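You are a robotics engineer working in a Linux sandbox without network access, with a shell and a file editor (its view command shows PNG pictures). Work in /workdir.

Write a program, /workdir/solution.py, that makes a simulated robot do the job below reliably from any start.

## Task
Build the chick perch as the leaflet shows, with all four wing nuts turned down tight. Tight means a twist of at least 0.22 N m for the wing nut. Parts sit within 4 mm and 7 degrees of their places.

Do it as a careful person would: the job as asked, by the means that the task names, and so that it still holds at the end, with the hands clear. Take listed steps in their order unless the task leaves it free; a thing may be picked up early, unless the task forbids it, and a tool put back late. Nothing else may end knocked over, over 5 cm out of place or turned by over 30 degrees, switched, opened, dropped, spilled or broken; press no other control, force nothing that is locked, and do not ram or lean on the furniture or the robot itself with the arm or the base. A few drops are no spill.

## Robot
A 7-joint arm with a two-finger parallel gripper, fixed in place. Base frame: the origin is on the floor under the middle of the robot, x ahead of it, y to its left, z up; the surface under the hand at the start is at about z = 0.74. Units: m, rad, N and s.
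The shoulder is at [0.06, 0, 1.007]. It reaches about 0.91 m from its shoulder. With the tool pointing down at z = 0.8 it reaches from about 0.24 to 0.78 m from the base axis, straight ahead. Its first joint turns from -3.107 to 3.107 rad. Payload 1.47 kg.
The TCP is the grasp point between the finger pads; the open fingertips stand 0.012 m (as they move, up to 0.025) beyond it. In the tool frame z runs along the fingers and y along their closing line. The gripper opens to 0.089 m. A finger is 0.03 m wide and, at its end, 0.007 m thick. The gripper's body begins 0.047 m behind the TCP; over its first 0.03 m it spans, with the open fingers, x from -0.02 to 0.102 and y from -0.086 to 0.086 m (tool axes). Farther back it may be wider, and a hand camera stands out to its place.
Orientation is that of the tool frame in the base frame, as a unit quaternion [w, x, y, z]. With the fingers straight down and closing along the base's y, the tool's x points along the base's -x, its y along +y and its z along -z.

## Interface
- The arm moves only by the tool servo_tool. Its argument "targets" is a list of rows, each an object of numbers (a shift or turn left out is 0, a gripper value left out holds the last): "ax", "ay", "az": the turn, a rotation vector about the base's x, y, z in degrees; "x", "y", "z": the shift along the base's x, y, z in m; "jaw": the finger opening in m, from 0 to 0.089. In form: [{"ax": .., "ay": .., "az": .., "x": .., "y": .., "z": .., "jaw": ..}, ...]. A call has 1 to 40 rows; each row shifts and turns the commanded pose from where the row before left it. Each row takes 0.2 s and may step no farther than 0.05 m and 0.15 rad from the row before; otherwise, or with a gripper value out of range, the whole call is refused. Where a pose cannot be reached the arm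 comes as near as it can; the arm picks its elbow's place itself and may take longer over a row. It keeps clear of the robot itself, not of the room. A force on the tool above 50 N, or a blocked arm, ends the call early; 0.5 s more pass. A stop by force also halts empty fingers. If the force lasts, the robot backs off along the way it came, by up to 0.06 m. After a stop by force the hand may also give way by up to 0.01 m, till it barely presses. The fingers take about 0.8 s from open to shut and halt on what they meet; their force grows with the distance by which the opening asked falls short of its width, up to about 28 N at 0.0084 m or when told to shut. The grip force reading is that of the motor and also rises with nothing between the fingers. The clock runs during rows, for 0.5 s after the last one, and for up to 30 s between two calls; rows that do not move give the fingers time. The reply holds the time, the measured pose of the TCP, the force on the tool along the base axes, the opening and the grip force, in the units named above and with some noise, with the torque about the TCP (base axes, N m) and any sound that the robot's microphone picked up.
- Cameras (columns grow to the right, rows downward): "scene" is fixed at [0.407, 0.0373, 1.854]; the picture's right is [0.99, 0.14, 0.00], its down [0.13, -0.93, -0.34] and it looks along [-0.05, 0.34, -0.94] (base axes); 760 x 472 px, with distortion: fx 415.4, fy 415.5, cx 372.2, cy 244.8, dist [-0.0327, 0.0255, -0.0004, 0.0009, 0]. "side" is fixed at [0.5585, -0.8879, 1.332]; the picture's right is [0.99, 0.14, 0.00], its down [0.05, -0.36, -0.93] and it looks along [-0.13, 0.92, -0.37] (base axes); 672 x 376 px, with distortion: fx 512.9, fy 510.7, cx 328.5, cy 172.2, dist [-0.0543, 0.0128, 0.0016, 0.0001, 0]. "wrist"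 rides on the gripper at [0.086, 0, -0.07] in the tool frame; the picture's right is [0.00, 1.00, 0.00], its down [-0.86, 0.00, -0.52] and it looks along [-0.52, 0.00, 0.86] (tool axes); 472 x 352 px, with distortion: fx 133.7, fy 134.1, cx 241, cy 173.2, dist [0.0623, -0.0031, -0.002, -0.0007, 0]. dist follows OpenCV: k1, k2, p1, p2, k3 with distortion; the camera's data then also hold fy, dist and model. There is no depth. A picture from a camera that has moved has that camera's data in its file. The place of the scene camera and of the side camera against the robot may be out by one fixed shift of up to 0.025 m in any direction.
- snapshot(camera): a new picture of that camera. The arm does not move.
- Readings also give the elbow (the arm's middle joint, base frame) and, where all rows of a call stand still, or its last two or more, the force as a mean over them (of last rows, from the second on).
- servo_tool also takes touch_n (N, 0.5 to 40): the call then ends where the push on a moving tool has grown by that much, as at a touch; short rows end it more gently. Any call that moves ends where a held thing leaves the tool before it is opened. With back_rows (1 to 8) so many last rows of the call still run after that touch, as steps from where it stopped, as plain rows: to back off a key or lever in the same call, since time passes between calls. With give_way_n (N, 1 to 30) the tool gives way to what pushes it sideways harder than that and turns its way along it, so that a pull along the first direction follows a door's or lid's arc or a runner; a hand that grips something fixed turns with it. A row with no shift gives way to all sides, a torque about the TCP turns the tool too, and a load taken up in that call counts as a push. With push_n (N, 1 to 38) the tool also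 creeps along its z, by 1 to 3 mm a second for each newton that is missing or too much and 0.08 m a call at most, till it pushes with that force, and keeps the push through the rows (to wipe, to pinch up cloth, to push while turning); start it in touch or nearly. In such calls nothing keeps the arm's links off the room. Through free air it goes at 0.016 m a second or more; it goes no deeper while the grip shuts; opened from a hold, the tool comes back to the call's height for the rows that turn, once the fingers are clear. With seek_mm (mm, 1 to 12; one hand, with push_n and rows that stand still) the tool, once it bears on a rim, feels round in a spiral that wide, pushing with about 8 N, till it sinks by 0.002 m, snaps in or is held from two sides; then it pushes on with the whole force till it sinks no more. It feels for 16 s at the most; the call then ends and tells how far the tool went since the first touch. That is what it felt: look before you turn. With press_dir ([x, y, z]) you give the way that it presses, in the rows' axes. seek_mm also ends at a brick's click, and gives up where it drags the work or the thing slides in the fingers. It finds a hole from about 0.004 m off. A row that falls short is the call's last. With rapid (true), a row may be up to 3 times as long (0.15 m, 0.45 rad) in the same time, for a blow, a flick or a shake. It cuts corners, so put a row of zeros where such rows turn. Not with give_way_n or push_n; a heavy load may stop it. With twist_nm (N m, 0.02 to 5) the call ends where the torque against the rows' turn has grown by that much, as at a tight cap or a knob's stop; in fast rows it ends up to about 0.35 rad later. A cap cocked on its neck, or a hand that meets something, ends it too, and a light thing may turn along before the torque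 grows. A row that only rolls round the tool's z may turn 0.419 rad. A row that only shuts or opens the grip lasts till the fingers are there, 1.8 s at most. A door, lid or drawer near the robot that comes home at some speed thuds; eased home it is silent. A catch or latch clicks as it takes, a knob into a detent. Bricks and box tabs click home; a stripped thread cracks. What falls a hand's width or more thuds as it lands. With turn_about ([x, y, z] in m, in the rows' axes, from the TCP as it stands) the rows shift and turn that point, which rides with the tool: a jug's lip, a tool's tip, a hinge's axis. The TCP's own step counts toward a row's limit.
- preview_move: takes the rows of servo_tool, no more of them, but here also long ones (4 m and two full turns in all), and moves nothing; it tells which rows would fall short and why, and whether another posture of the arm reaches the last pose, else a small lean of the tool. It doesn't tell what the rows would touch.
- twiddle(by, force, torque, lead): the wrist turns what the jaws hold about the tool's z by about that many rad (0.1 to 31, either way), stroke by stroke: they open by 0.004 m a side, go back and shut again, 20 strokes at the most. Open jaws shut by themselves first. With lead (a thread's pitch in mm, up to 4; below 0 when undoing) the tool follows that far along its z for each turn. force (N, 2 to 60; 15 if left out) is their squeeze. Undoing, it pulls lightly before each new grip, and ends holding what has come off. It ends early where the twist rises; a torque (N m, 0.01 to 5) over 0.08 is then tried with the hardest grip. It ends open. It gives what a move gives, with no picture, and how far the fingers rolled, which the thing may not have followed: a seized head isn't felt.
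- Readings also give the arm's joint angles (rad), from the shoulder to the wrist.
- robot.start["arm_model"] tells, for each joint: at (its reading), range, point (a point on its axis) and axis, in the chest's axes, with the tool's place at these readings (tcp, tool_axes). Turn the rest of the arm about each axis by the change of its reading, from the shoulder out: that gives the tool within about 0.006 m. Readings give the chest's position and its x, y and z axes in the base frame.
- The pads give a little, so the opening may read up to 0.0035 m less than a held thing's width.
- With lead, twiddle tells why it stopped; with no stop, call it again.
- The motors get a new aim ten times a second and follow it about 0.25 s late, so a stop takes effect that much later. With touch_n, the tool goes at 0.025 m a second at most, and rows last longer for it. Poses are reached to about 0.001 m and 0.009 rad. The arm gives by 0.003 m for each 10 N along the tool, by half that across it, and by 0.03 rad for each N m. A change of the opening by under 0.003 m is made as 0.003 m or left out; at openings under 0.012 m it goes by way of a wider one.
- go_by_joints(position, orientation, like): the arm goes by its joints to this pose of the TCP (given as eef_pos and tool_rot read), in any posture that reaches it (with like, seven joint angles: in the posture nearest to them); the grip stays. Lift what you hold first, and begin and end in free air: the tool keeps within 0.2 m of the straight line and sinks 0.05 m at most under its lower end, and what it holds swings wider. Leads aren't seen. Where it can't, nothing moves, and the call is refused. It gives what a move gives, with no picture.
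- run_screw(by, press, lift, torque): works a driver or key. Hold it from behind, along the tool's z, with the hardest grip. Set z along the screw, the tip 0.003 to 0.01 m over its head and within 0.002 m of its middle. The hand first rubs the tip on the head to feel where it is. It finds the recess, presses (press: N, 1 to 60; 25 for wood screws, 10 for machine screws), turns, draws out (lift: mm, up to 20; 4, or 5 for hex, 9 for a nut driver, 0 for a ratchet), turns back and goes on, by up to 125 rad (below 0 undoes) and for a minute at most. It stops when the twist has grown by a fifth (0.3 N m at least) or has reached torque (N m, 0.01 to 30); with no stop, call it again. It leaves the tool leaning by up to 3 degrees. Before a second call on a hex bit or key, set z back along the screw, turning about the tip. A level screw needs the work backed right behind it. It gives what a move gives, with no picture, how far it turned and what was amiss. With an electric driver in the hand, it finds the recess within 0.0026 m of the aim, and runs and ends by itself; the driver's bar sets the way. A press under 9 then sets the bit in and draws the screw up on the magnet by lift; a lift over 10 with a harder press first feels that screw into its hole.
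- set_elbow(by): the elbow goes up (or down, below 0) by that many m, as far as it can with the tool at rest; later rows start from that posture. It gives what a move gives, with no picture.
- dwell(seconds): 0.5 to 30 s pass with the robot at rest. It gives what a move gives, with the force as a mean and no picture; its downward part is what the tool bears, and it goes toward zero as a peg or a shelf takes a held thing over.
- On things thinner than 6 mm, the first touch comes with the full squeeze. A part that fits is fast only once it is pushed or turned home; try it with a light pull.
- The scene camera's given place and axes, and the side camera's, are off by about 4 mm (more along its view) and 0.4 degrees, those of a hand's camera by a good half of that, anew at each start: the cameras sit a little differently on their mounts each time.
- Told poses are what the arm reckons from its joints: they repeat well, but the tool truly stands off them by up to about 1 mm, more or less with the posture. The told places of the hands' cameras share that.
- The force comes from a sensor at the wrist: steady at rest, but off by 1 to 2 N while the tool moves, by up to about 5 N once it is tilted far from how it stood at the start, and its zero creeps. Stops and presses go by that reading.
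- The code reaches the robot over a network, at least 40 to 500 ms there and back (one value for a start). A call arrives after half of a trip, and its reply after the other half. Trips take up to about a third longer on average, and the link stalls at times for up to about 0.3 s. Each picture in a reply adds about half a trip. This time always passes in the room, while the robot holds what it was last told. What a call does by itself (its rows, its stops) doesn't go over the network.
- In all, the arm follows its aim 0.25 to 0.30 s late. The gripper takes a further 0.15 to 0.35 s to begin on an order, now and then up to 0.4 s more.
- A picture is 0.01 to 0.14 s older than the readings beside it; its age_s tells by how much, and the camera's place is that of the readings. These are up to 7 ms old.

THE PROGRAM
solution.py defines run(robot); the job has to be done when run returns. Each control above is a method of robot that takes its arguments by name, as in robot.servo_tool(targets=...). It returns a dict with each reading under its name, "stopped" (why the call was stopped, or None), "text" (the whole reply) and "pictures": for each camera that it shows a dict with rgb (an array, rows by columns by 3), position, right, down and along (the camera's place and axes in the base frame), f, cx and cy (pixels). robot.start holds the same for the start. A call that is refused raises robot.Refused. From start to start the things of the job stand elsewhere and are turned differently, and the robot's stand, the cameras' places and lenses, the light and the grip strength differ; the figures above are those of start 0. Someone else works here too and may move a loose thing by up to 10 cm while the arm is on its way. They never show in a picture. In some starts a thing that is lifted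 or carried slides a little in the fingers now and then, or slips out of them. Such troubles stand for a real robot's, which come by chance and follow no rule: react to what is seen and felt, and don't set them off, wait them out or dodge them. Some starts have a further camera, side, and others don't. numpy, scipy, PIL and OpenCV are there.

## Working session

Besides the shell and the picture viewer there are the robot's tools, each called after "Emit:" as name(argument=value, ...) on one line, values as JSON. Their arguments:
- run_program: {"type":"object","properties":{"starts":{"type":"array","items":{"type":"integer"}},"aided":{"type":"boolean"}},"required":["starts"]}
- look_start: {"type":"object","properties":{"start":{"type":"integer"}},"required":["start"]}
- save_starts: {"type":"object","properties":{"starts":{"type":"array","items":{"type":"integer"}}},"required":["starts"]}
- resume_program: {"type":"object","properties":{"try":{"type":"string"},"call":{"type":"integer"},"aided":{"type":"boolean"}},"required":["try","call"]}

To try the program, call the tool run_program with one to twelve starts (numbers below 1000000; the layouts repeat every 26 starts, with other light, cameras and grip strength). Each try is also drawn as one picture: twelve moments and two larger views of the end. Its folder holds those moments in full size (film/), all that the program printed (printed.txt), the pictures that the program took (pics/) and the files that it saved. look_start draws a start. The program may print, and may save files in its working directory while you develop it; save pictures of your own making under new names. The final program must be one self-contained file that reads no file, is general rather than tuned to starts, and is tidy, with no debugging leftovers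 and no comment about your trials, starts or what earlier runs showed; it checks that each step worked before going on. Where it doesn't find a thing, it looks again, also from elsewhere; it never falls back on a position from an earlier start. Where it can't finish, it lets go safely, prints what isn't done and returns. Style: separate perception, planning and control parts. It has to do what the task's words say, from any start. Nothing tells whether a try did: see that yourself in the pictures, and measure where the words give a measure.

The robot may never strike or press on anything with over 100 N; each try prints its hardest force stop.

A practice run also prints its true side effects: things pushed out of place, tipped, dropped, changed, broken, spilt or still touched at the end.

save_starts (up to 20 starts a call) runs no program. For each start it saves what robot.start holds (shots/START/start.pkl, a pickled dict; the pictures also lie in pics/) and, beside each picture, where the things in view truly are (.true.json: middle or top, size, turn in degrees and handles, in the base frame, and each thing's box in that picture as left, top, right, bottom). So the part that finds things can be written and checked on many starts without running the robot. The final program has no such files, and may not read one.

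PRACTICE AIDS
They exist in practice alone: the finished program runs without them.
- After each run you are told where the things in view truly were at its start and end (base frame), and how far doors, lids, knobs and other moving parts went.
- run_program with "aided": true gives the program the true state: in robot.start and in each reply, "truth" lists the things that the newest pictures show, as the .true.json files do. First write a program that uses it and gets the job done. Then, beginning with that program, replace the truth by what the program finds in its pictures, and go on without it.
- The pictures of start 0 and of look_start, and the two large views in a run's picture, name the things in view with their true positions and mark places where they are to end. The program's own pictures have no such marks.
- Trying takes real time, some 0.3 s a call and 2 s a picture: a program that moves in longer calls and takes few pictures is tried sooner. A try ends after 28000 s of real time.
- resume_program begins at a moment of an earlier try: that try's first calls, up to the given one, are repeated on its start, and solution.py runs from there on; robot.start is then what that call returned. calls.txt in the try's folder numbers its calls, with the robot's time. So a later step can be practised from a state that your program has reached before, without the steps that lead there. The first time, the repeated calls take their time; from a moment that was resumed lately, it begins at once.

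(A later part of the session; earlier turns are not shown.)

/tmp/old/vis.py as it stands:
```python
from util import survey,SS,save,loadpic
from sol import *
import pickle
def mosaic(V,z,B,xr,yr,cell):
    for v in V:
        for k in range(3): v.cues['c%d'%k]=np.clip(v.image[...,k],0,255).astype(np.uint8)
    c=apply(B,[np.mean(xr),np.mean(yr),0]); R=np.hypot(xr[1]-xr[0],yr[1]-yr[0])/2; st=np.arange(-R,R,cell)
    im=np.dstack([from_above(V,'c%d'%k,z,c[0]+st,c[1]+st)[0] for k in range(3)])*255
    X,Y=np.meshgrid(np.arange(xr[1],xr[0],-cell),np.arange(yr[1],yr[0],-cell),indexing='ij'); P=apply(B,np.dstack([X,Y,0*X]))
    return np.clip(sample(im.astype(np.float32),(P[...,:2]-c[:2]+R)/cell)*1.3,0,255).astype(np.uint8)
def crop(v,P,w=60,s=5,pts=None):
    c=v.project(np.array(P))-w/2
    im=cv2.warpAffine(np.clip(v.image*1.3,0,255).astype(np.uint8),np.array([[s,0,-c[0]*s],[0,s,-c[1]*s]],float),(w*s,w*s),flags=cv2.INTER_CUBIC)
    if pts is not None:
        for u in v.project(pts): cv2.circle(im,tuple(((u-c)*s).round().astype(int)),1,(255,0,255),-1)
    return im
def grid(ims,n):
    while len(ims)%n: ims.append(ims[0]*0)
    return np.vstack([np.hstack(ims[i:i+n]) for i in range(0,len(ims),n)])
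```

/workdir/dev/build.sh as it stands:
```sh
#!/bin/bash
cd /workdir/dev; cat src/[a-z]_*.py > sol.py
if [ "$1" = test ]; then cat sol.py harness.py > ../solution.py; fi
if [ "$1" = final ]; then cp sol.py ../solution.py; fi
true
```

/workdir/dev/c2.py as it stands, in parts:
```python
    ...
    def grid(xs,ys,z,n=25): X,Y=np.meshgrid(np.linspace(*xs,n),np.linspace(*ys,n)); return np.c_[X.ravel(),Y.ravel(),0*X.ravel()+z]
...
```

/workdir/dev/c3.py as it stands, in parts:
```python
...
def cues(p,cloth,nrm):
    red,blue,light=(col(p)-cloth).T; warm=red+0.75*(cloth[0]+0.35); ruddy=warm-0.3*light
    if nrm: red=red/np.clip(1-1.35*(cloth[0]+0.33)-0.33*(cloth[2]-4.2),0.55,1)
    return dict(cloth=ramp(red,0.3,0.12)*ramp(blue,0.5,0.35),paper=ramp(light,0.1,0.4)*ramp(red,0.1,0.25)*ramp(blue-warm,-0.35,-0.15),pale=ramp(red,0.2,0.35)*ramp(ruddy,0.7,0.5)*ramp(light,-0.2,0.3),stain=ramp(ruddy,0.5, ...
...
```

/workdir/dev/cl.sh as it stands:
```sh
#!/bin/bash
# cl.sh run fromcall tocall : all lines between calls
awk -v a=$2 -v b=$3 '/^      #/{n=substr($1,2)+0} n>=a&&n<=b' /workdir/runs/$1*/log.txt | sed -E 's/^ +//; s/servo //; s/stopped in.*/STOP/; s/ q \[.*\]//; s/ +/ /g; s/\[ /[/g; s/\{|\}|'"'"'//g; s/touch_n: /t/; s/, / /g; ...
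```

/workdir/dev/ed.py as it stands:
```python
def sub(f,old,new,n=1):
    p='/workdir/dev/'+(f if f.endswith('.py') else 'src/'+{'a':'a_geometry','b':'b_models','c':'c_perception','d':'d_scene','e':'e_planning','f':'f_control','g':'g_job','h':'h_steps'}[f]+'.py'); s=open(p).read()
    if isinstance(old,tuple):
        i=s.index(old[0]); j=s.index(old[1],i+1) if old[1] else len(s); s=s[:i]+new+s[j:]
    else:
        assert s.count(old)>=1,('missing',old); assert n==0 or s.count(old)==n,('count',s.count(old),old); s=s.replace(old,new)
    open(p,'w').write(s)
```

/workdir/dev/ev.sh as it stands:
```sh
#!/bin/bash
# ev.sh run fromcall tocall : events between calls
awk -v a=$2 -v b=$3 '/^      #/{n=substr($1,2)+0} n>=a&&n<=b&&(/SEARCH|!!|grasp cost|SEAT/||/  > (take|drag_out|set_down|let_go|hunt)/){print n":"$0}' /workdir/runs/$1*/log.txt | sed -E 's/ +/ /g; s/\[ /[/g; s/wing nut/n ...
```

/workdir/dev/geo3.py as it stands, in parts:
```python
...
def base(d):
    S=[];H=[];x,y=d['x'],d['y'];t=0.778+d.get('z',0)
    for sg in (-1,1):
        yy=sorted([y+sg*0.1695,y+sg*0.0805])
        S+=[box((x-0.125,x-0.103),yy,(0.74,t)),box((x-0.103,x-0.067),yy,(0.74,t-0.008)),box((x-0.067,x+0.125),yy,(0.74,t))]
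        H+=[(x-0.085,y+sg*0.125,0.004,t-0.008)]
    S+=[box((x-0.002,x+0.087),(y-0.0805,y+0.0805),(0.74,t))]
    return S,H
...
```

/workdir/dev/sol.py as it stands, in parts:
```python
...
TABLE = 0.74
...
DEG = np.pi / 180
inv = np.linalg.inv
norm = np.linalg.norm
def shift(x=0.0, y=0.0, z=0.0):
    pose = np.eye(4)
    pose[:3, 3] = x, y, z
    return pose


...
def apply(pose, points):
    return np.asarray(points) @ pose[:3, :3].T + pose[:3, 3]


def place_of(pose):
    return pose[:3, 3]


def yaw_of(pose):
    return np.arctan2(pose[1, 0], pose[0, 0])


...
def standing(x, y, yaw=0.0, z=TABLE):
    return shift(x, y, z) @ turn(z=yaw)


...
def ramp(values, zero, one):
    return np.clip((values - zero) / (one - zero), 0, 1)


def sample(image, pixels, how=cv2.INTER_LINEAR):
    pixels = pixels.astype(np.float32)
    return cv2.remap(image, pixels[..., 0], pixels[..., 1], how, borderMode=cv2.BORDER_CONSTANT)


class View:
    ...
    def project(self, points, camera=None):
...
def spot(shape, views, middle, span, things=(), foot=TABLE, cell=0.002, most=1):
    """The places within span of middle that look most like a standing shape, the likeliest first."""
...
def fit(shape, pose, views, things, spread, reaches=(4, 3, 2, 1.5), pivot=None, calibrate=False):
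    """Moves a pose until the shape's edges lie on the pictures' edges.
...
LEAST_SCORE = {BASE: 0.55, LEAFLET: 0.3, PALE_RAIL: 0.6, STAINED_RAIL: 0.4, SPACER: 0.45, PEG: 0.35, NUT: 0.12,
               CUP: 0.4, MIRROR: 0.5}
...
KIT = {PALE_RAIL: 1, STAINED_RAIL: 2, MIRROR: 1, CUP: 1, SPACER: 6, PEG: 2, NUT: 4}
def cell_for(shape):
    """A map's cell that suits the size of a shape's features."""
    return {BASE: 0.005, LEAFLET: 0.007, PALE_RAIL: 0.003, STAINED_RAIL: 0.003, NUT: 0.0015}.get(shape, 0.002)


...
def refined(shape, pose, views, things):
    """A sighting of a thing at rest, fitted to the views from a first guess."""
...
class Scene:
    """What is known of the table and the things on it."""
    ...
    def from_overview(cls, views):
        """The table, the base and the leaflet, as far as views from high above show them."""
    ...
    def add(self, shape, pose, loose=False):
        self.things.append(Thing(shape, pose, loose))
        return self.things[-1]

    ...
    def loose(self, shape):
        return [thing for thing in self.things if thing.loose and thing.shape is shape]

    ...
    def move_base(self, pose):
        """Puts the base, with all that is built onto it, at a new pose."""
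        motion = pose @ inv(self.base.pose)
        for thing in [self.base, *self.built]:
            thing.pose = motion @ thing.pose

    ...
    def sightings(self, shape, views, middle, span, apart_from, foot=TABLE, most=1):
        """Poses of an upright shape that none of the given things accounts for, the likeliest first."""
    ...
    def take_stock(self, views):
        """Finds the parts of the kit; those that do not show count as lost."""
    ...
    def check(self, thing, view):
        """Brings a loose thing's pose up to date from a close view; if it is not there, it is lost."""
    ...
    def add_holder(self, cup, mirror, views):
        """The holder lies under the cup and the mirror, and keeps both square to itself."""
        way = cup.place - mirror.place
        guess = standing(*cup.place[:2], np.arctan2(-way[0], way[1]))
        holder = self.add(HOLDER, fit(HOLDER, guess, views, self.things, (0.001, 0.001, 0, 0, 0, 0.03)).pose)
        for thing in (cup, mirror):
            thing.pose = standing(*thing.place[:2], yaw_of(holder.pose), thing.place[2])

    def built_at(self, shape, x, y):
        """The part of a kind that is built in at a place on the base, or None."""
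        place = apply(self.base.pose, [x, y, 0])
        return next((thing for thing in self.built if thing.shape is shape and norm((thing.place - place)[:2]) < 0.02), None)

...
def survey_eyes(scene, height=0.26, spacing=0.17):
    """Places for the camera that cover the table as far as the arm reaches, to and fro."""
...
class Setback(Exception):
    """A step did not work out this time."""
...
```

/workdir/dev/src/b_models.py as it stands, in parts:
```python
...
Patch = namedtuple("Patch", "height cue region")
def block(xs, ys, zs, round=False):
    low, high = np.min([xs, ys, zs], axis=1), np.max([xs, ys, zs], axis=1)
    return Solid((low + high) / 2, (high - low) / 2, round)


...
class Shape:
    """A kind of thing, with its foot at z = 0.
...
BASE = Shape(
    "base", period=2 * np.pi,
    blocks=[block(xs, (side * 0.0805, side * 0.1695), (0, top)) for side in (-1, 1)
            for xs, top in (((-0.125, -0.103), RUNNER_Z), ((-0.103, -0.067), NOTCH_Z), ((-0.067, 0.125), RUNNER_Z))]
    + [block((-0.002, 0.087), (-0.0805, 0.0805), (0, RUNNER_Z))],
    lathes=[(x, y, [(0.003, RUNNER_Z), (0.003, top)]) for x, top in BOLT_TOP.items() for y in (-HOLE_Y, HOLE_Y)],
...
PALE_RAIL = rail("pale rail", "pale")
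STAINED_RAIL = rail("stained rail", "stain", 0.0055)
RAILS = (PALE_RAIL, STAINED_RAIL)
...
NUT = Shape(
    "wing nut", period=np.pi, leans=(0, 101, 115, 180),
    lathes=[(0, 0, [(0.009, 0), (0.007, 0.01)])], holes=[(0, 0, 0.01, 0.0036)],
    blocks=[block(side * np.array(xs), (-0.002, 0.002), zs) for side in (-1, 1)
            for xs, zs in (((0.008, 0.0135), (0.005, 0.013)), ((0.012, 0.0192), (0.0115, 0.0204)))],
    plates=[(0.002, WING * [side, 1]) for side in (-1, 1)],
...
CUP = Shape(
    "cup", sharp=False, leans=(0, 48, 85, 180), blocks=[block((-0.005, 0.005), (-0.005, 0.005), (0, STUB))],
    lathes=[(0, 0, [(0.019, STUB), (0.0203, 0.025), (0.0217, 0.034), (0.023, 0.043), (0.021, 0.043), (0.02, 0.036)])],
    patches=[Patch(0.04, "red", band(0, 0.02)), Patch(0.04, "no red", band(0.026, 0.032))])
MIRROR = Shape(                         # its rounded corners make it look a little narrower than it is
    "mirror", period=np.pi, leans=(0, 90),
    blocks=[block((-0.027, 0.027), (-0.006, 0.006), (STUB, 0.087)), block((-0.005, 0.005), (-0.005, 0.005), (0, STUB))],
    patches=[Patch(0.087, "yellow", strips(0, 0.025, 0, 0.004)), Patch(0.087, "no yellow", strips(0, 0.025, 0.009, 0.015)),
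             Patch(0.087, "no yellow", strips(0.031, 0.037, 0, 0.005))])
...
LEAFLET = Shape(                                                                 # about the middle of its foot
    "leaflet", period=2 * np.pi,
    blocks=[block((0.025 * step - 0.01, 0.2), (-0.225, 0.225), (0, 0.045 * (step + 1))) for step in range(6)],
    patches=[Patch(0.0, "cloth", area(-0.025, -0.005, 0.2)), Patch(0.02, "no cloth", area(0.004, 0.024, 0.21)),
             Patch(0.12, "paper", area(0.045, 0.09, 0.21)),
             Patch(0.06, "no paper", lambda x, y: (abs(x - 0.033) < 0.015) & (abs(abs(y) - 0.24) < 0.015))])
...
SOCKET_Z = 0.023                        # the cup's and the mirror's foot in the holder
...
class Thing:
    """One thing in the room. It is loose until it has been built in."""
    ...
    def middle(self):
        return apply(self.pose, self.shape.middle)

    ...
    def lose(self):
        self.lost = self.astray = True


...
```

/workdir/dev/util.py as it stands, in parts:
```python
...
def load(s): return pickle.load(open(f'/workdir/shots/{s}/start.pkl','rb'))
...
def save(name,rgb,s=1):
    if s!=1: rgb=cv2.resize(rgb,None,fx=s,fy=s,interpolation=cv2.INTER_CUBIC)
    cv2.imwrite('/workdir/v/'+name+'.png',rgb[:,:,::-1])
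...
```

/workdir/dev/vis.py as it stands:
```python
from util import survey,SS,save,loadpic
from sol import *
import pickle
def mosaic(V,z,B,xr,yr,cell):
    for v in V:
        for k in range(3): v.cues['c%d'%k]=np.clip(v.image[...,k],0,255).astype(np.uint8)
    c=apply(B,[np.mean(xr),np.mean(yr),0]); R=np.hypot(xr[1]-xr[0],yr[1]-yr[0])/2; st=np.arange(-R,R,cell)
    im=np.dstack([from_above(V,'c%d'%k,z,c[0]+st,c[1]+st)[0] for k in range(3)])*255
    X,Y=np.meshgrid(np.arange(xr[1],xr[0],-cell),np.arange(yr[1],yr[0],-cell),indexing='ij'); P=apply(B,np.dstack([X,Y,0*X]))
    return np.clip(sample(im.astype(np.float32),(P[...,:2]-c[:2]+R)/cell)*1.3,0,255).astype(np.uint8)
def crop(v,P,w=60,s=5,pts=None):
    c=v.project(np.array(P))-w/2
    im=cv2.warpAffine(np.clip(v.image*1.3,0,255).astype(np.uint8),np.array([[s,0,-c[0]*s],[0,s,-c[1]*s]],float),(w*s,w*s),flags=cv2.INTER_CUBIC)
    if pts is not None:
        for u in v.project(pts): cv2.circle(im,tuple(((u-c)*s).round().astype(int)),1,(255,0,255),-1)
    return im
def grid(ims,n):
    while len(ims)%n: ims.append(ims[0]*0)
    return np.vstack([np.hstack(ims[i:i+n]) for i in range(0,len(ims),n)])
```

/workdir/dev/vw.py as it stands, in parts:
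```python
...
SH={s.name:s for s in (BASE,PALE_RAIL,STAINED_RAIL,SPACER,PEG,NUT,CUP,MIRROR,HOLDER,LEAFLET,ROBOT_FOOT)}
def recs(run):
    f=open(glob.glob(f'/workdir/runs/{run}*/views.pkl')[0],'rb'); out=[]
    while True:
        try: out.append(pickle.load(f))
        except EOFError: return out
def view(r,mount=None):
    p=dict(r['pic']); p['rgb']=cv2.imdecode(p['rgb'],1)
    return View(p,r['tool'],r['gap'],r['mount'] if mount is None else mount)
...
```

```bash
cd /workdir/dev; ls /workdir/runs/038_start227; cat /workdir/runs/038_start227/printed.txt | tail; tail -5 /workdir/runs/038_start227/calls.txt | cut -c1-250; tail -22 /workdir/runs/038_start227/log.txt | cut -c1-220
```

```text
calls.txt
film
film.png
log.txt
pics
printed.txt
solution.py
views.pkl
86 156.3 s snapshot
87 158.6 s servo_tool
88 158.8 s snapshot
89 161.1 s servo_tool
90 161.3 s snapshot
    fit spacer 39 score 0.86 moved [ 0.4 -1.  -0. ] [ 0. -0.  0.] err[-0.6  0.   0.5] yaw0.0 tilt0
    fit spacer 39 score 0.83 moved [ 0.3 -0.9  0.3] [ 0. -0. -0.] err[-0.7  1.1  0.8] yaw0.0 tilt0
    fit spacer 39 score 0.82 moved [-0.7  1.2  0.2] [-0. -0.  0.] err[-0.7  1.2  0.7] yaw0.0 tilt0
    spot spacer [0.74, 0.74, 0.7, 0.67, 0.64, 0.58]
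    fit peg 39 score 0.59 moved [1.9 0.6 0.3] [-0. -0.  0.] err[-0.1 -0.4  0.8] yaw0.0 tilt0
    fit peg 39 score 0.45 moved [ 0.7 -0.   0.1] [ 0.  0. -0.] err[-0.3  1.   0.6] yaw0.0 tilt0
    fit peg 39 score 0.14 moved [ 4.2 -1.4 -0. ] [0. 0. 0.] notruth
    fit peg 39 score 0.04 moved [-1.5 -1.  -0. ] [ 0. -0.  0.] notruth
    fit peg 39 score 0.02 moved [ 0.3 -0.   0. ] [-0.  0. -0.] notruth
    fit peg 39 score 0.00 moved [0. 0. 0.] [0. 0. 0.] notruth
    fit peg 39 score 0.17 moved [1.3 2.1 0. ] [-0. -0. -0.] notruth
    fit peg 39 score 0.17 moved [ 0.2  0.1 -0.1] [-0.  0.  0.] notruth
    fit peg 39 score 0.08 moved [0. 0. 0.] [-0. -0. -0.] notruth
    fit peg 39 score 0.24 moved [-0.2 -2.8 -0.1] [ 0. -0.  0.] notruth
    fit peg 39 score 0.04 moved [ 0.7  1.  -0. ] [-0.  0.  0.] notruth
    fit peg 39 score 0.06 moved [-0.   2.9  0. ] [-0. -0. -0.] notruth
    fit peg 39 score 0.18 moved [-0.3  0.4 -0.1] [0. 0. 0.] notruth
    fit peg 39 score 0.12 moved [ 0.2 -3.5  0. ] [ 0.  0. -0.] notruth
    fit peg 39 score 0.13 moved [-2.1  0.6 -0. ] [-0. -0.  0.] notruth
    fit peg 39 score 0.23 moved [-0.6  2.3 -0. ] [-0. -0.  0.] notruth
    fit peg 39 score 0.32 moved [ 1.1 -3.7 -0.1] [0. 0. 0.] notruth
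    spot peg [0.56, 0.43]
```

```bash
cd /workdir/dev; grep -n -E "#(30[5-9]|31[0-6]|34[7-9]|35[0-3]) " /workdir/runs/038_start230/log.txt | sed -E 's/ +/ /g' | cut -c1-260; ./ev.sh 038_start230 290 505 | head -40
```

```text
577: #305 servo 6 [-0. -0. 27.5 0. ] {'touch_n': 5} -> [293.9 554. 926.4] F [0.0, -0.1, -0.2] T [0.01, 0.01, 0.0] g 0.0451 q [ 63 32 12 -17 -57] 
588: #307 servo 1 [0. 0. 0. 0.] [0.089] -> [294.1 553.8 926. ] F [0.05, -0.01, -0.22] T [0.0, 0.01, 0.0] g 0.089 q [ 63 32 12 -17 -57] 
589: #308 servo 20 [ 282.5 -198.2 -96.3 -4.5] -> [576.5 355.4 829.1] F [0.07, -0.01, -0.28] T [-0.01, -0.01, -0.01] g 0.089 q [ 24 40 10 3 -101] 
595: #310 servo 1 [0. 0. 0. 0.] [0.032] -> [576.5 355.5 829.2] F [-0.12, -0.12, 0.0] T [-0.01, -0.01, 0.0] g 0.032 q [ 24 40 10 3 -101] 
596: #311 servo 18 [-47.5 54.6 -35.8 -44.3] -> [529.5 410.6 804.6] F [-5.02, -4.71, 16.27] T [-0.31, 0.48, 0.03] g 0.0333 q [ 41 40 0 1 -46] 
599: #312 servo 10 [ 0. 0. 40. 0.] {'touch_n': 6} -> [528.5 410. 833.6] F [0.1, 0.1, -0.3] T [-0.03, 0.02, 0.0] g 0.032 q [ 41 37 0 0 -45] 
600: #313 servo 22 [-183. -160.2 255.8 -45.4] -> [ 345.6 250. 1089.2] F [-0.26, -0.32, -0.28] T [0.01, 0.02, 0.0] g 0.032 q [ 45 -19 -3 -1 1] 
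601: #314 servo 2 [0. 0. 0.8 0. ] [0.089] -> [ 345.8 250.2 1090.4] F [-0.1, 0.2, -0.3] T [-0.05, -0.01, 0.0] g 0.089 q [ 45 -19 -3 -1 1] 
602: #315 go_by 0 [0. 0. 0. 0.] {'position': [0.3609654346533592, 0.26347638820948377, 1.09], 'orientation': [np.float64(5.731709408875104e-17), np.float64(0.9360591825930127), np.float64(0.35184258793287243), np.float64(2.154414495578567e-17)], 'like': [np.fl
610: #316 servo 24 [-100.1 -117.5 -281.4 -5.3] -> [260.8 146. 808.7] F [0.27, 0.33, -0.44] T [-0.02, -0.02, 0.0] g 0.089 q [ 37 -36 -2 -2 2] 
664: #347 servo 1 [0. 0. 0. 0.] [0.089] -> [347.6 382.4 903.1] F [-0.17, -0.08, -0.6] T [0.01, -0.02, -0.01] g 0.089 q [41 6 13 -2 75] 
665: #348 servo 23 [ 290.5 -166.9 -93.5 40.6] -> [637.7 215.4 809.4] F [-0.05, 0.03, -0.56] T [0.02, -0.06, 0.0] g 0.089 q [16 32 5 -5 3] 
671: #350 servo 1 [0. 0. 0. 0.] [0.032] -> [632. 231.8 813.4] F [-5.38, 9.51, 2.83] T [0.41, 0.02, 0.33] g 0.0349 q [16 32 6 -4 2] 
672: #351 servo 18 [ 72.3 8.9 -19.2 53.7] -> [665.2 260.7 823.7] F [-1.5, 4.6, 0.7] T [-0.01, 0.06, -0.07] g 0.0333 q [ 12 48 15 -8 -38] stopped in row 12: the force on the tool passed its limit at 
675: #352 servo 10 [ 0. 0. 40. 0.] {'touch_n': 6} -> [667.6 255.5 861.8] F [-0.4, 0.1, -0.4] T [-0.02, -0.06, 0.0] g 0.0413 q [ 12 45 15 -8 -38] 
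676: #353 servo 22 [-256.7 -108.8 227.6 -42.1] -> [ 410.6 146.2 1088.8] F [-0.45, -0.21, -0.38] T [0.01, -0.01, 0.0] g 0.0406 q [ 8 -19 12 3 -3] 
303: > let_go t=697
305: SEAT rail 0.60 at [318.7 530.5 877.3] lean 0 off [-0.3 0.1 -0.6] 1 err[1.7 -0.5 0.3] yaw0.0 tilt0
305: grasp cost 0.1 open 32 lean 0
305: grasp cost 0.1 open 32 lean 0
305: grasp cost 0.1 open 32 lean 0
305: grasp cost 0.1 open 32 lean 0
308: grasp cost 0.1 open 32 lean 0
308: > take nut t=708
311:!! SETBACK the arm has met something
315: grasp cost 0.1 open 32 lean 0
315: grasp cost 0.1 open 32 lean 0
315: grasp cost 0.1 open 32 lean 0
315: grasp cost 0.1 open 32 lean 0
316: grasp cost 0.1 open 32 lean 0
316: > take nut t=733
332: SEAT nut 0.87 at [347.4 381.3 858.2] lean 0 off [0.1 -0.9 -0.2] 1 err[0.4 -0.7 2.2] yaw-0.1 tilt0
345: SEAT nut 0.85 at [346.8 381.9 852.7] lean 0 off [-0.5 -0.4 0.1] 1 err[-0.2 -0.1 0.7] yaw0.9 tilt0
345: grasp cost 0.1 open 32 lean 0
345: grasp cost 0.1 open 32 lean 0
345: grasp cost 0.1 open 32 lean 0
348: grasp cost 0.1 open 32 lean 0
348: > take nut t=841
351:!! SETBACK the arm has met something
355: grasp cost 0.1 open 32 lean 0
355: grasp cost 0.1 open 32 lean 0
355: grasp cost 0.1 open 32 lean 0
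356: grasp cost 0.1 open 32 lean 0
356: > take nut t=865
375: SEAT nut 0.75 at [170.7 558.3 858.3] lean 0 off [0.4 -0.5 -0.2] 1 err[0.7 -0.7 2.3] yaw-0.0 tilt0
388: SEAT nut 0.76 at [170.2 558.3 853.3] lean 0 off [-0. -0.5 0.6] 1 err[0.2 -0.7 1.3] yaw-0.5 tilt0
388: grasp cost 0.1 open 32 lean 0
388: grasp cost 0.1 open 32 lean 0
391: > hunt nut t=977
401: SEARCH nut 0.64 at [528.5 410. 751. ] lean 0 notruth
403: grasp cost 0.1 open 32 lean 0
403: > take nut t=1009
413:!! SETBACK the hand met something on its way to the nut
417: grasp cost 0.1 open 32 lean 0
417: grasp cost 0.2 open 32 lean 0
418: grasp cost 0.2 open 32 lean 0
```

```bash
cd /workdir/dev; grep -E "spot |fit (holder|base)" /workdir/runs/038_start230/log.txt | head -14 | cut -c1-200; cat > d22.py <<'E'
from vw import *
import time,resource
R=recs(sys.argv[1]); n=next((i for i,r in enumerate(R) if any(l for _,_,l in r['things'])),len(R))
mount=R[n]['mount'] if n<len(R) else np.eye(4)
V=[view(r,mount) for r in R[:n]]
t=time.process_time()
sc=Scene.from_overview(V[:6]); print('overview',time.process_time()-t,[x.shape.name for x in sc.things],sc.table[1])
if n==len(R):
    pose,score=fit(BASE,sc.base.pose,V[6:],[],(0.01,0.01,0.001,0,0,0.05),(5,4,3,2,1.5,1.5),calibrate=True); sc.move_base(pose)
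    for v in V[:6]: v.camera=v.told@inv(V[6].told)@V[6].camera
else: sc.move_base([p for nm,p,l in R[n]['things'] if nm=='base'][0])
sc.take_stock(V); print('stock',time.process_time()-t,resource.getrusage(0).ru_maxrss/1e3,'MB')
for x in sc.things: print(x.shape.name,np.round(x.place,3),'LOST' if x.lost else '')
E
OMP_NUM_THREADS=1 python3 d22.py 038_start227 | head -30; free -m; nproc
```

```text
    spot base [0.95]
    spot leaflet [0.57]
    fit base 6 score 0.64 moved [-1.6  2.2  0. ] [ 0.  -0.   0.7] 
    fit base 28 score 0.71 moved [-3.8 -0.4  0.3] [-0.  -0.   0.1] 
    spot pale rail [0.87]
    spot stained rail [0.71, 0.65]
    spot mirror []
    spot cup [0.52]
    spot spacer [0.74, 0.73, 0.72, 0.71, 0.69, 0.69]
    spot peg [0.57, 0.56]
    spot wing nut [0.19, 0.19, 0.16, 0.12]
    spot pale rail [0.99]
    fit base 1 score 0.78 moved [ 0.2  0.1 -0. ] [ 0.   0.  -0.1] 
    fit base 2 score 0.75 moved [-0.1 -0.1  0.3] [0. 0. 0.] 
overview 2.85992155 ['robot', 'base', 'leaflet'] [0.356 0.616]
stock 32.773307548 539.928 MB
robot [0.06 0.   0.74] 
base [0.465 0.05  0.741] 
leaflet [0.684 0.374 0.74 ] 
pale rail [0.455 0.286 0.741] 
stained rail [0.481 0.37  0.74 ] 
stained rail [0.468 0.487 0.74 ] 
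mirror [ 0.565 -0.374  0.763] 
cup [ 0.563 -0.298  0.762] 
holder [ 0.564 -0.299  0.74 ] 
spacer [ 0.64  -0.235  0.74 ] 
spacer [ 0.403 -0.298  0.74 ] 
spacer [ 0.288 -0.191  0.74 ] 
spacer [ 0.49  -0.309  0.74 ] 
spacer [ 0.306 -0.291  0.74 ] 
spacer [ 0.455 -0.401  0.74 ] 
peg [0.646 0.041 0.74 ] 
peg [ 0.327 -0.37   0.74 ] 
wing nut [0.296 0.036 0.741] 
wing nut [ 0.366 -0.391  0.74 ] 
wing nut [ 0.39  -0.168  0.74 ] 
wing nut [ 0.373 -0.236  0.74 ] 
               total        used        free      shared  buff/cache   available
Mem:            3984         410        2867          13         948        3573
Swap:              0           0           0
2
```

```bash
cd /workdir/dev; cat c3.py | head -50; cat util.py | head -40; cat > d23.py <<'E'
from vw import *
ims=[]
for run in sys.argv[1:]:
    R=recs(run); best=[]
    for r in R[6:34]:
        t=[t for t in (r['truth'] or []) if t['name']=='small mirror']
        if t and r['held'] is None:
            v=view(r,R[40]['mount']); c=np.array(t[0]['centre'])+[0,0,0.0435]; best.append((norm((place_of(v.camera)-c)[:2]),v,c))
    best.sort(key=lambda b:b[0])
    for d,v,c in best[:2]:
        u=v.project(c[None])[None]; print(run,round(d,3),sample(v.image,u)[0,0].round(),sample(v.colour,u)[0,0].round(2),sample(v.cues['yellow'],u))
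        ims.append(crop(v,c,100,3))
save('a',grid(ims,4))
E
OMP_NUM_THREADS=1 python3 d23.py 038_start230 038_start223
```

```text
from vw import *
D=pickle.load(open('px2.pkl','rb'))
def col(p): l=np.log(p+4); return np.c_[l[:,0]-l[:,1],l[:,2]-l[:,1],l[:,1]]
def cues(p,cloth,nrm):
    red,blue,light=(col(p)-cloth).T; warm=red+0.75*(cloth[0]+0.35); ruddy=warm-0.3*light
    if nrm: red=red/np.clip(1-1.35*(cloth[0]+0.33)-0.33*(cloth[2]-4.2),0.55,1)
    return dict(cloth=ramp(red,0.3,0.12)*ramp(blue,0.5,0.35),paper=ramp(light,0.1,0.4)*ramp(red,0.1,0.25)*ramp(blue-warm,-0.35,-0.15),pale=ramp(red,0.2,0.35)*ramp(ruddy,0.7,0.5)*ramp(light,-0.2,0.3),stain=ramp(ruddy,0.5,0.75)*ramp(warm,0.4,0.55))
for k,c in (('cloth','cloth'),('floor','cloth'),('paper','cloth'),('base','cloth'),('base','pale'),('spacer','pale'),('cloth','pale'),('stain','stain'),('paper','paper'),('cloth','paper')):
    for nrm in (0,1):
        M={s:cues(o[k],o['ref'],nrm)[c].mean() for s,o in D.items() if len(o[k])>30}; S=sorted(M,key=M.get)
        print(k,c,nrm,' '.join('%d:%.2f'%(s,M[s]) for s in S[:3]),'| med %.2f |'%M[S[len(S)//2]],' '.join('%d:%.2f'%(s,M[s]) for s in S[-3:]))
for name,f in (('vivid',lambda c:1-1.35*(c[0]+0.33)-0.33*(c[2]-4.2)),('red',lambda c:c[0]),('blue',lambda c:c[1]),('light',lambda c:c[2])):
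    S=sorted(D,key=lambda s:f(D[s]['ref'])); print(name,[(s,round(float(f(D[s]['ref'])),2)) for s in S[:5]+S[-5:]])
import pickle,cv2,json,numpy as np,glob,os
def load(s): return pickle.load(open(f'/workdir/shots/{s}/start.pkl','rb'))
def truth(s):
    th={}
    for c in ('scene','side','wrist'):
        for t in json.load(open(f'/workdir/shots/{s}/pics/000_{c}.true.json'))['things']:
            th[(t['name'],tuple(t['centre']))]=t
    return list(th.values())
def loadpic(path):
    p=json.load(open(path.replace('.png','.json')))
    p['rgb']=cv2.imread(path)[:,:,::-1].copy()
    for k in ('position','right','down','along','dist'): p[k]=np.array(p[k],float)
    return p
def proj(p,X):
    X=np.asarray(X,float)-p['position']
    z=X@p['along']; x=X@p['right']/z; y=X@p['down']/z
    k1,k2,p1,p2,k3=p['dist']; r2=x*x+y*y
    g=1+k1*r2+k2*r2*r2+k3*r2**3
    xd=x*g+2*p1*x*y+p2*(r2+2*x*x); yd=y*g+p1*(r2+2*y*y)+2*p2*x*y
    return np.stack([p['f']*xd+p['cx'],p['fy']*yd+p['cy']],-1)
def ray(p,uv):
    uv=np.asarray(uv,float).reshape(-1,1,2)
    K=np.array([[p['f'],0,p['cx']],[0,p['fy'],p['cy']],[0,0,1]])
    n=cv2.undistortPointsIter(uv,K,np.array(p['dist'],float),None,None,(3,50,1e-9)).reshape(-1,2)
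    d=n[:,:1]*p['right']+n[:,1:]*p['down']+p['along']
    return d/np.linalg.norm(d,axis=1,keepdims=True)
def onz(p,uv,z):
    d=ray(p,uv); return p['position']+d*((z-p['position'][2])/d[:,2:3])
def ortho(p,z,x0,x1,y0,y1,res):
    xs=np.arange(x1,x0,-res); ys=np.arange(y1,y0,-res)
    X,Y=np.meshgrid(xs,ys,indexing='ij')
    uv=proj(p,np.stack([X,Y,np.full_like(X,z)],-1)).astype(np.float32)
    return cv2.remap(p['rgb'],uv[...,0],uv[...,1],cv2.INTER_CUBIC)
def save(name,rgb,s=1):
    if s!=1: rgb=cv2.resize(rgb,None,fx=s,fy=s,interpolation=cv2.INTER_CUBIC)
    cv2.imwrite('/workdir/v/'+name+'.png',rgb[:,:,::-1])
def tri(obs):
    A=np.zeros((3,3));b=np.zeros(3)
    for p,uv in obs:
        d=ray(p,uv)[0]; M=np.eye(3)-np.outer(d,d); A+=M; b+=M@p['position']
038_start230 0.056 [248. 198.  73.] [ 0.43 -0.61  0.49] [[116]]
038_start230 0.113 [252. 200.  71.] [ 0.44 -0.66  0.48] [[149]]
038_start223 0.041 [161. 126.  17.] [ 0.75 -0.94  0.82] [[255]]
038_start223 0.15 [159. 126.  33.] [ 0.71 -0.29  0.95] [[0]]
```

View /workdir/v/a.png

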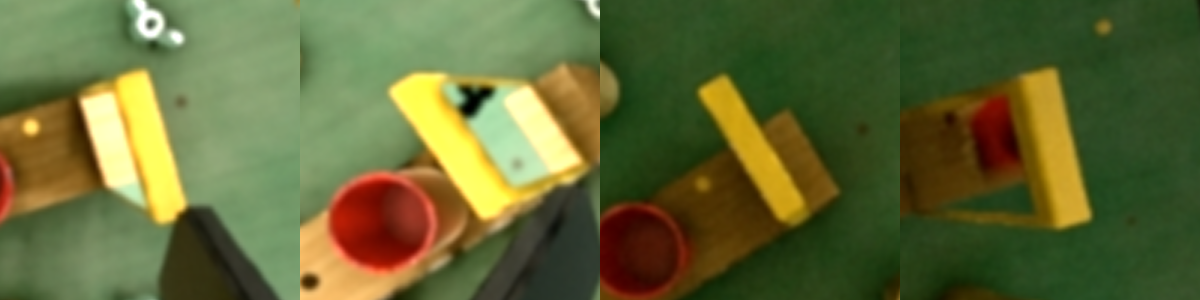

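```bash
cd /workdir/dev; cat > d24.py <<'E'
from vw import *
import os,sol
def surveys(pat):
    for d in sorted(glob.glob(pat)):
        if not os.path.exists(d+'/views.pkl'): continue
        f=open(d+'/views.pkl','rb'); R=[]
        try:
            while not (R and any(l for _,_,l in R[-1]['things'])): R.append(pickle.load(f))
        except EOFError: continue
        if len(R)<20: continue
        T={}
        for r in R:
            for t in r['truth'] or []: T[(t['name'],tuple(np.round(t['centre'],2)))]=t
        yield os.path.basename(d),[view(r,R[-1]['mount']) for r in R[:-1]],R[-1],list(T.values())
if __name__=='__main__':
  for run,V,r,T in surveys(sys.argv[1]):
    B=[p for n,p,l in r['things'] if n=='base'][0]
    things=[Thing(SH[n],p) for n,p,l in r['things'] if n in('base','pale rail','stained rail')]
    row=run
    for shape,at in ((MIRROR,[0.1,-0.425,0]),(CUP,[0.1,-0.35,0])):
        c=apply(B,at); S=spot(shape,V,apply(B,[0.05,-0.1,0]),0.55,things,TABLE+SOCKET_Z,0.002,most=8)
        good=[s.score for s in S if norm((place_of(s.pose)-c)[:2])<0.012]; bad=[s.score for s in S if norm((place_of(s.pose)-c)[:2])>=0.012]
        row+=' %s %.2f/%.2f'%(shape.name[:3],max(good,default=0),max(bad,default=0))
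    print(row,flush=True)
E
(OMP_NUM_THREADS=1 python3 d24.py '/workdir/runs/03[38]*' > o1.txt &  OMP_NUM_THREADS=1 python3 d24.py '/workdir/runs/02[4678]*' > o2.txt; wait); cat o1.txt o2.txt | paste - - | cut -c1-200
```

```text
033_start196 mir 0.79/0.13 cup 0.88/0.59	033_start210 mir 0.88/0.12 cup 0.87/0.58
033_start211 mir 0.48/0.55 cup 0.91/0.53	033_start212 mir 0.92/0.04 cup 0.95/0.52
033_start213 mir 0.56/0.04 cup 0.90/0.49	033_start214 mir 0.85/0.03 cup 0.96/0.32
033_start223 mir 0.81/0.11 cup 0.83/0.53	033_start229 mir 0.92/0.08 cup 0.84/0.50
033_start233 mir 0.95/0.10 cup 0.81/0.47	038_start215 mir 0.80/0.08 cup 0.91/0.49
038_start216 mir 0.87/0.05 cup 0.92/0.52	038_start217 mir 0.87/0.07 cup 0.96/0.46
038_start218 mir 0.84/0.04 cup 0.92/0.54	038_start223 mir 0.79/0.10 cup 0.85/0.47
038_start225 mir 0.82/0.03 cup 0.85/0.42	038_start226 mir 0.88/0.17 cup 0.91/0.44
038_start228 mir 0.83/0.03 cup 0.84/0.54	038_start230 mir 0.45/0.33 cup 0.98/0.43
038_start232 mir 0.87/0.04 cup 0.77/0.51	024_start132 mir 0.86/0.10 cup 0.85/0.65
024_start133 mir 0.68/0.59 cup 0.85/0.64	024_start134 mir 0.94/0.07 cup 0.76/0.58
024_start138 mir 0.88/0.11 cup 0.92/0.59	024_start143 mir 0.92/0.04 cup 0.94/0.46
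024_start150 mir 0.88/0.02 cup 0.82/0.49	026_start133 mir 0.67/0.60 cup 0.84/0.62
026_start143 mir 0.95/0.04 cup 0.95/0.40	026_start156 mir 0.93/0.06 cup 0.92/0.40
026_start157 mir 0.52/0.03 cup 0.87/0.51	027_start160 mir 0.95/0.03 cup 0.91/0.53
027_start161 mir 0.53/0.06 cup 0.80/0.52	027_start162 mir 0.90/0.08 cup 0.82/0.43
027_start163 mir 0.78/0.03 cup 0.90/0.54	028_start164 mir 0.89/0.06 cup 0.90/0.52
028_start165 mir 0.88/0.02 cup 0.94/0.46	028_start166 mir 0.94/0.07 cup 0.95/0.54
028_start167 mir 0.88/0.12 cup 0.82/0.59	028_start168 mir 0.69/0.03 cup 0.95/0.45
028_start169 mir 0.94/0.12 cup 0.85/0.45	
```

```bash
cd /workdir/runs; for k in "mirror" "cup" "peg" "spacer" "wing nut" "pale rail" "stained rail"; do echo "== $k"; for d in 02[6-8]* 03*; do awk -v k="spot $k" -v d=$d '/> lay_pale_rail/{on=1} on&&/> locate/{w=1} on&&/> hunt/{w=0} w&&index($0,k){s=$0; sub(/.*\[/,"",s); sub(/\].*/,"",s); if(s=="")s="-"; print s; w=0}' $d/log.txt; done | sort -n | awk '{a[NR]=$1} END{for(i=1;i<=14&&i<=NR;i++)printf "%s ",a[i]; print " ... med",a[int(NR/2)],"n",NR}'; done
```

```text
== mirror
0.17 0.63 0.77 0.82 0.83 0.85 0.85 0.86 0.87 0.87 0.87 0.87 0.87 0.89  ... med 0.91 n 35
== cup
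0.41 0.45 0.46 0.46 0.47 0.59 0.74 0.84 0.86 0.86 0.89 0.89 0.89 0.9  ... med 0.91 n 33
== peg
- 0.13 0.14 0.18 0.21 0.23 0.25 0.33 0.38 0.44 0.45 0.46 0.46 0.46  ... med 0.77 n 98
== spacer
- - 0.19 0.53 0.61 0.62 0.65 0.67 0.67 0.67 0.68 0.69 0.69 0.69  ... med 0.86 n 251
== wing nut
0.14 0.28 0.3 0.31 0.35 0.36 0.37 0.37 0.37 0.38 0.39 0.39 0.39 0.4  ... med 0.59 n 259
== pale rail
- 0.82 0.82 0.83 0.83 0.84 0.87 0.87 0.89 0.9 0.9 0.92 0.92 0.93  ... med 0.97 n 42
== stained rail
0.58 0.65 0.77 0.77 0.78 0.79 0.79 0.79 0.79 0.8 0.8 0.8 0.8 0.8  ... med 0.91 n 82
```

```bash
cd /workdir/dev; python3 - <<'E'
from ed import sub
sub('c','''        red = red / np.clip(1 - 1.35 * (cloth[0] + 0.33) - 0.33 * (cloth[2] - 4.2), 0.55, 1)     # for washed-out pictures
''','''        vivid = np.clip(1 - 1.35 * (cloth[0] + 0.33) - 0.33 * (cloth[2] - 4.2), 0.55, 1)      # less if washed out
        red = red / vivid
''')
sub('c','"yellow": ramp(blue, -0.45, -0.8)','"yellow": ramp(blue / vivid, -0.45, -0.8)')
sub('b','''HOLDER = Shape("holder", [block((-0.026, 0.026), (-0.1, 0.138), (0, 0.04))])     # about the cup's socket
''','''SOCKETS = {CUP: shift(0, 0, SOCKET_Z), MIRROR: shift(0, -0.075, SOCKET_Z)}      # where they stand in the holder
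HOLDER = Shape(
    "holder", period=2 * np.pi, blocks=[block((-0.026, 0.026), (-0.1, 0.138), (0, 0.04))],
    patches=[*(Patch(SOCKET_Z + patch.height, patch.cue, patch.region) for patch in CUP.patches),
             Patch(SOCKET_Z + MIRROR.height, "yellow", lambda x, y: (abs(x) < 0.025) & (abs(y + 0.075) < 0.005)),
             Patch(0.04, "no cloth", lambda x, y: (abs(x) < 0.02) & (abs(y - 0.08) < 0.05))])
''')
sub('b','''SOCKET_Z = 0.023                        # the cup's and the mirror's foot in the holder
''','')
sub('b','''PEG_HEAD = 0.037 ''','''SOCKET_Z = 0.023                        # the height of their foot in the holder
PEG_HEAD = 0.037 ''')
E
cat > d25.py <<'E'
from d24 import *
import time
for run,V,r,T in surveys(sys.argv[1]):
    B=[p for n,p,l in r['things'] if n=='base'][0]
    things=[Thing(SH[n],p) for n,p,l in r['things'] if n in('base',)]
    t=time.process_time()
    S=spot(HOLDER,V,apply(B,[0.05,-0.1,0]),0.7,things,TABLE,0.003,most=6); c=apply(B,[0.1,-0.35,0])
    d=inv(B)@S[0].pose
    print(run[4:],'%.2f'%S[0].score,(place_of(d)[:2]*1e3-[100,-350]).round(),round(yaw_of(d)/DEG),'%.2f'%max([s.score for s in S if norm((place_of(s.pose)-c)[:2])>=0.02],default=0),'%.0fs'%(time.process_time()-t),flush=True)
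E
./build.sh; (OMP_NUM_THREADS=1 python3 d25.py '/workdir/runs/03[38]*' > o1.txt &  OMP_NUM_THREADS=1 python3 d25.py '/workdir/runs/02[4678]*' > o2.txt; wait); cat o1.txt o2.txt | paste - - | cut -c1-200
```

```text
start196 0.86 [ 1. -0.] 1 0.03 5s	start210 0.83 [ 0. -0.] -2 0.03 5s
start211 0.64 [-1.  2.] 1 0.02 5s	start212 0.93 [1. 1.] -2 0.00 5s
start213 0.66 [1. 1.] -2 0.00 4s	start214 0.92 [1. 1.] 0 0.00 4s
start223 0.73 [-1. -2.] -2 0.00 5s	start229 0.76 [ 1. -0.] 1 0.01 4s
start233 0.77 [ 1. -0.] -2 0.01 5s	start215 0.78 [1. 1.] 0 0.01 5s
start216 0.87 [ 1. -0.] 1 0.00 5s	start217 0.94 [1. 1.] 0 0.02 5s
start218 0.85 [-1.  2.] 1 0.02 5s	start223 0.73 [ 1. -0.] -2 0.00 5s
start225 0.79 [ 1. -0.] 1 0.01 5s	start226 0.87 [ 1. -0.] -2 0.00 5s
start228 0.81 [ 1. -2.] 0 0.00 5s	start230 0.90 [ 1. -0.] 1 0.00 5s
start232 0.75 [ 1. -2.] 0 0.00 5s	start132 0.86 [ 1. -0.] -2 0.02 5s
start133 0.73 [ 1. -0.] 1 0.02 5s	start134 0.76 [ 1. -2.] -2 0.00 5s
start138 0.80 [-1.  2.] 1 0.00 5s	start143 0.90 [1. 1.] 0 0.00 4s
start150 0.79 [ 1. -2.] 0 0.00 4s	start133 0.70 [ 1. -0.] 1 0.01 5s
start143 0.92 [1. 1.] -2 0.00 5s	start156 0.84 [ 1. -0.] 1 0.00 5s
start157 0.73 [1. 1.] 0 0.00 5s	start160 0.89 [1. 1.] 0 0.00 6s
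start161 0.57 [-2.  1.] 0 0.00 6s	start162 0.78 [-2. -2.] 0 0.00 5s
start163 0.77 [1. 1.] 0 0.00 5s	start164 0.83 [-1.  2.] 1 0.00 5s
start165 0.92 [1. 1.] 0 0.01 5s	start166 0.88 [ 1. -0.] 1 0.00 5s
start167 0.74 [-1.  2.] 1 0.04 5s	start168 0.89 [ 1. -0.] -2 0.00 5s
start169 0.83 [1. 1.] 0 0.01 5s	
```

```bash
cd /workdir/dev; python3 - <<'E'
from ed import sub
sub('d',('    def take_stock(','    def check('),'''    def find_holder(self, views):
        """Finds the holder, which shows by the cup and the mirror in it and keeps both square; False if it does not."""
        guess, score = spot(HOLDER, views, self.middle, 0.7, self.things, cell=cell_for(HOLDER))[0]
        if score < LEAST_SCORE[HOLDER]:
            return False
        cup, mirror = (place_of(refined(shape, guess @ SOCKETS[shape], views, self.things).pose) for shape in (CUP, MIRROR))
        guess = standing(*cup[:2], np.arctan2(mirror[0] - cup[0], cup[1] - mirror[1]))
        parts = [self.add(shape, guess @ socket, loose=True) for shape, socket in SOCKETS.items()]
        holder = self.add(HOLDER, fit(HOLDER, guess, views, self.things, (0.001, 0.001, 0, 0, 0, 0.03)).pose)
        for thing, place in zip(parts, (cup, mirror)):
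            thing.pose = standing(*place[:2], yaw_of(holder.pose), place[2])
        return True

    def take_stock(self, views):
        """Finds the parts of the kit that stand on the table; those that do not show count as lost."""
        for shape, count in KIT.items():
            if shape not in SOCKETS:
                for pose, _ in self.sightings(shape, views, self.middle, 0.7, self.things, most=count):
                    self.add(shape, pose, loose=True)
        for shape, count in KIT.items():
            for _ in range(count - len(self.loose(shape))):
                self.add(shape, standing(*self.middle[:2], z=TABLE - shape.height), loose=True).lose()

''')
sub('d',('    def add_holder(','    def built_at('),'')
sub('b','''               CUP: 0.4, MIRROR: 0.5}''','''               CUP: 0.4, MIRROR: 0.3, HOLDER: 0.12}''')
sub('b','''    return {BASE: 0.005, LEAFLET: 0.007, PALE_RAIL: 0.003, STAINED_RAIL: 0.003, NUT: 0.0015}.get(shape, 0.002)''',
'''    return {BASE: 0.005, LEAFLET: 0.007, NUT: 0.0015}.get(shape, 0.003 if shape in (*RAILS, HOLDER) else 0.002)''')
sub('b','if shape in (CUP, MIRROR) else (TABLE,)','if shape in SOCKETS else (TABLE,)')
sub('g','''        scene.take_stock(views + close)
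''','''        if not scene.find_holder(views + close):
            raise Setback("the cup and the mirror are not to be seen")
        scene.take_stock(views + close)
''')
sub('g','survey_eyes(scene)]','survey_eyes(scene, next(self.survey_heights))]')
sub('g','''        self.held, self.grip, self.width = None, None, None
''','''        self.held, self.grip, self.width = None, None, None
        self.survey_heights = cycle((0.26, 0.32, 0.23))
''')
sub('e','def survey_eyes(scene, height=0.26, spacing=0.17)','def survey_eyes(scene, height, spacing=0.17)')
sub('a','import product, tee','import cycle, product, tee')
E
grep -n "LEAST_SCORE = " src/*; ./build.sh; sed -i 's/^sc.take_stock(V)/print(sc.find_holder(V)); sc.take_stock(V)/' d22.py; OMP_NUM_THREADS=1 python3 d22.py 038_start230 | paste - - - ; ./cl.sh 038_start228 636 648
```

```text
src/d_scene.py:3:LEAST_SCORE = {BASE: 0.55, LEAFLET: 0.3, PALE_RAIL: 0.6, STAINED_RAIL: 0.4, SPACER: 0.45, PEG: 0.35, NUT: 0.12,
overview 2.682035201 ['robot', 'base', 'leaflet'] [0.35609214 0.61816571]		
#636 2 [-0.3 -0.2 0 -0.2] -> [564.5 -324.5 882. ] F [-0.2 -0.3 0.1] T [0.04 0.01 0.03] g 0.028 
#637 11 [0 0 -32.8 0 ] t4 -> [564.2 -325. 849.2] F [-0.4 -0.3 0.3] T [0.03 -0.01 0.03] g 0.028 
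#638 1 [0 0 0 0] [0.0] -> [564.2 -325. 849.1] F [-0.48 -0.37 0.26] T [0.05 -0.05 0.03] g 0.012 
#639 5 [0 0 25. 0] t8 -> [564.7 -325. 874.2] F [-0.7 -0.3 -0.4] T [0.04 -0.06 0.02] g 0.012 
> present base t=1745
#640 28 [-15.7 475.2 133.8 -90.1] -> [548.4 150.2 1007.5] F [-0.59 -0.36 -0.24] T [0.05 -0.01 0.02] g 0.012 
#641 set_e 0 [0 0 0 0] by: 0.1 -> [548.6 150.2 1007.5] F [-0.3 -0.6 -0.2] T [0.08 0.0 0.03] g 0.012 
view 162 #642
fit mirror 1 score 0.39 moved [0 0.1 0.1] [0 0 0] err[-0.3 0.3 19.3] yaw0.2 tilt0
fit base 1 score 0.92 moved [0.5 -0.1 0.1] [0 0 -0.1] 
#643 7 [0.7 -50.1 -27.9 -0.1] -> [552. 100.2 991.5] F [-1.86 0.12 17.7] T [0.2 0.07 0.03] g 0.012 
!! SETBACK the arm has met something
> recover t=1756
#644 10 [0 0 40 0] t6 -> [549.3 100 1019.9] F [-0.2 -0.1 -0.2] T [0.01 0.02 0.04] g 0.012 
> set_down t=1759
#645 26 [-214.6 293.2 -173.8 145. ] -> [334.6 394. 846. ] F [-0.17 -0.17 -0.49] T [0.06 -0.02 0.03] g 0.012 
view 163 #646
fit mirror 1 score 0.63 moved [0.1 0 -0.2] [0 -0.1 0 ] err[-0.1 0.5 17.6] yaw-0.1 tilt2
#647 2 [0.1 0 0 0 ] -> [334.6 394.1 846.1] F [-0.3 -0.4 -0.3] T [0.04 0.0 0.03] g 0.012 
#648 2 [0.1 0 0 0 ] -> [335.5 393.5 846.1] F [-0.2 -0.3 -0.1] T [0.03 0.01 0.03] g 0.012 Traceback (most recent call last):
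  File "<stdin>", line 27, in <module>
  File "/workdir/dev/ed.py", line 6, in sub
    assert s.count(old)>=1,('missing',old); assert n==0 or s.count(old)==n,('count',s.count(old),old); s=s.replace(old,new)
           ^^^^^^^^^^^^^^^
AssertionError: ('missing', '               CUP: 0.4, MIRROR: 0.5}')
Traceback (most recent call last):
  File "/workdir/dev/d22.py", line 12, in <module>
    print(sc.find_holder(V)); sc.take_stock(V); print('stock',time.process_time()-t,resource.getrusage(0).ru_maxrss/1e3,'MB')
          ~~~~~~~~~~~~~~^^^
  File "/workdir/dev/sol.py", line 1047, in find_holder
    if score < LEAST_SCORE[HOLDER]:
               ~~~~~~~~~~~^^^^^^^^
KeyError: <sol.Shape object at 0x7fe36d3b7250>
```

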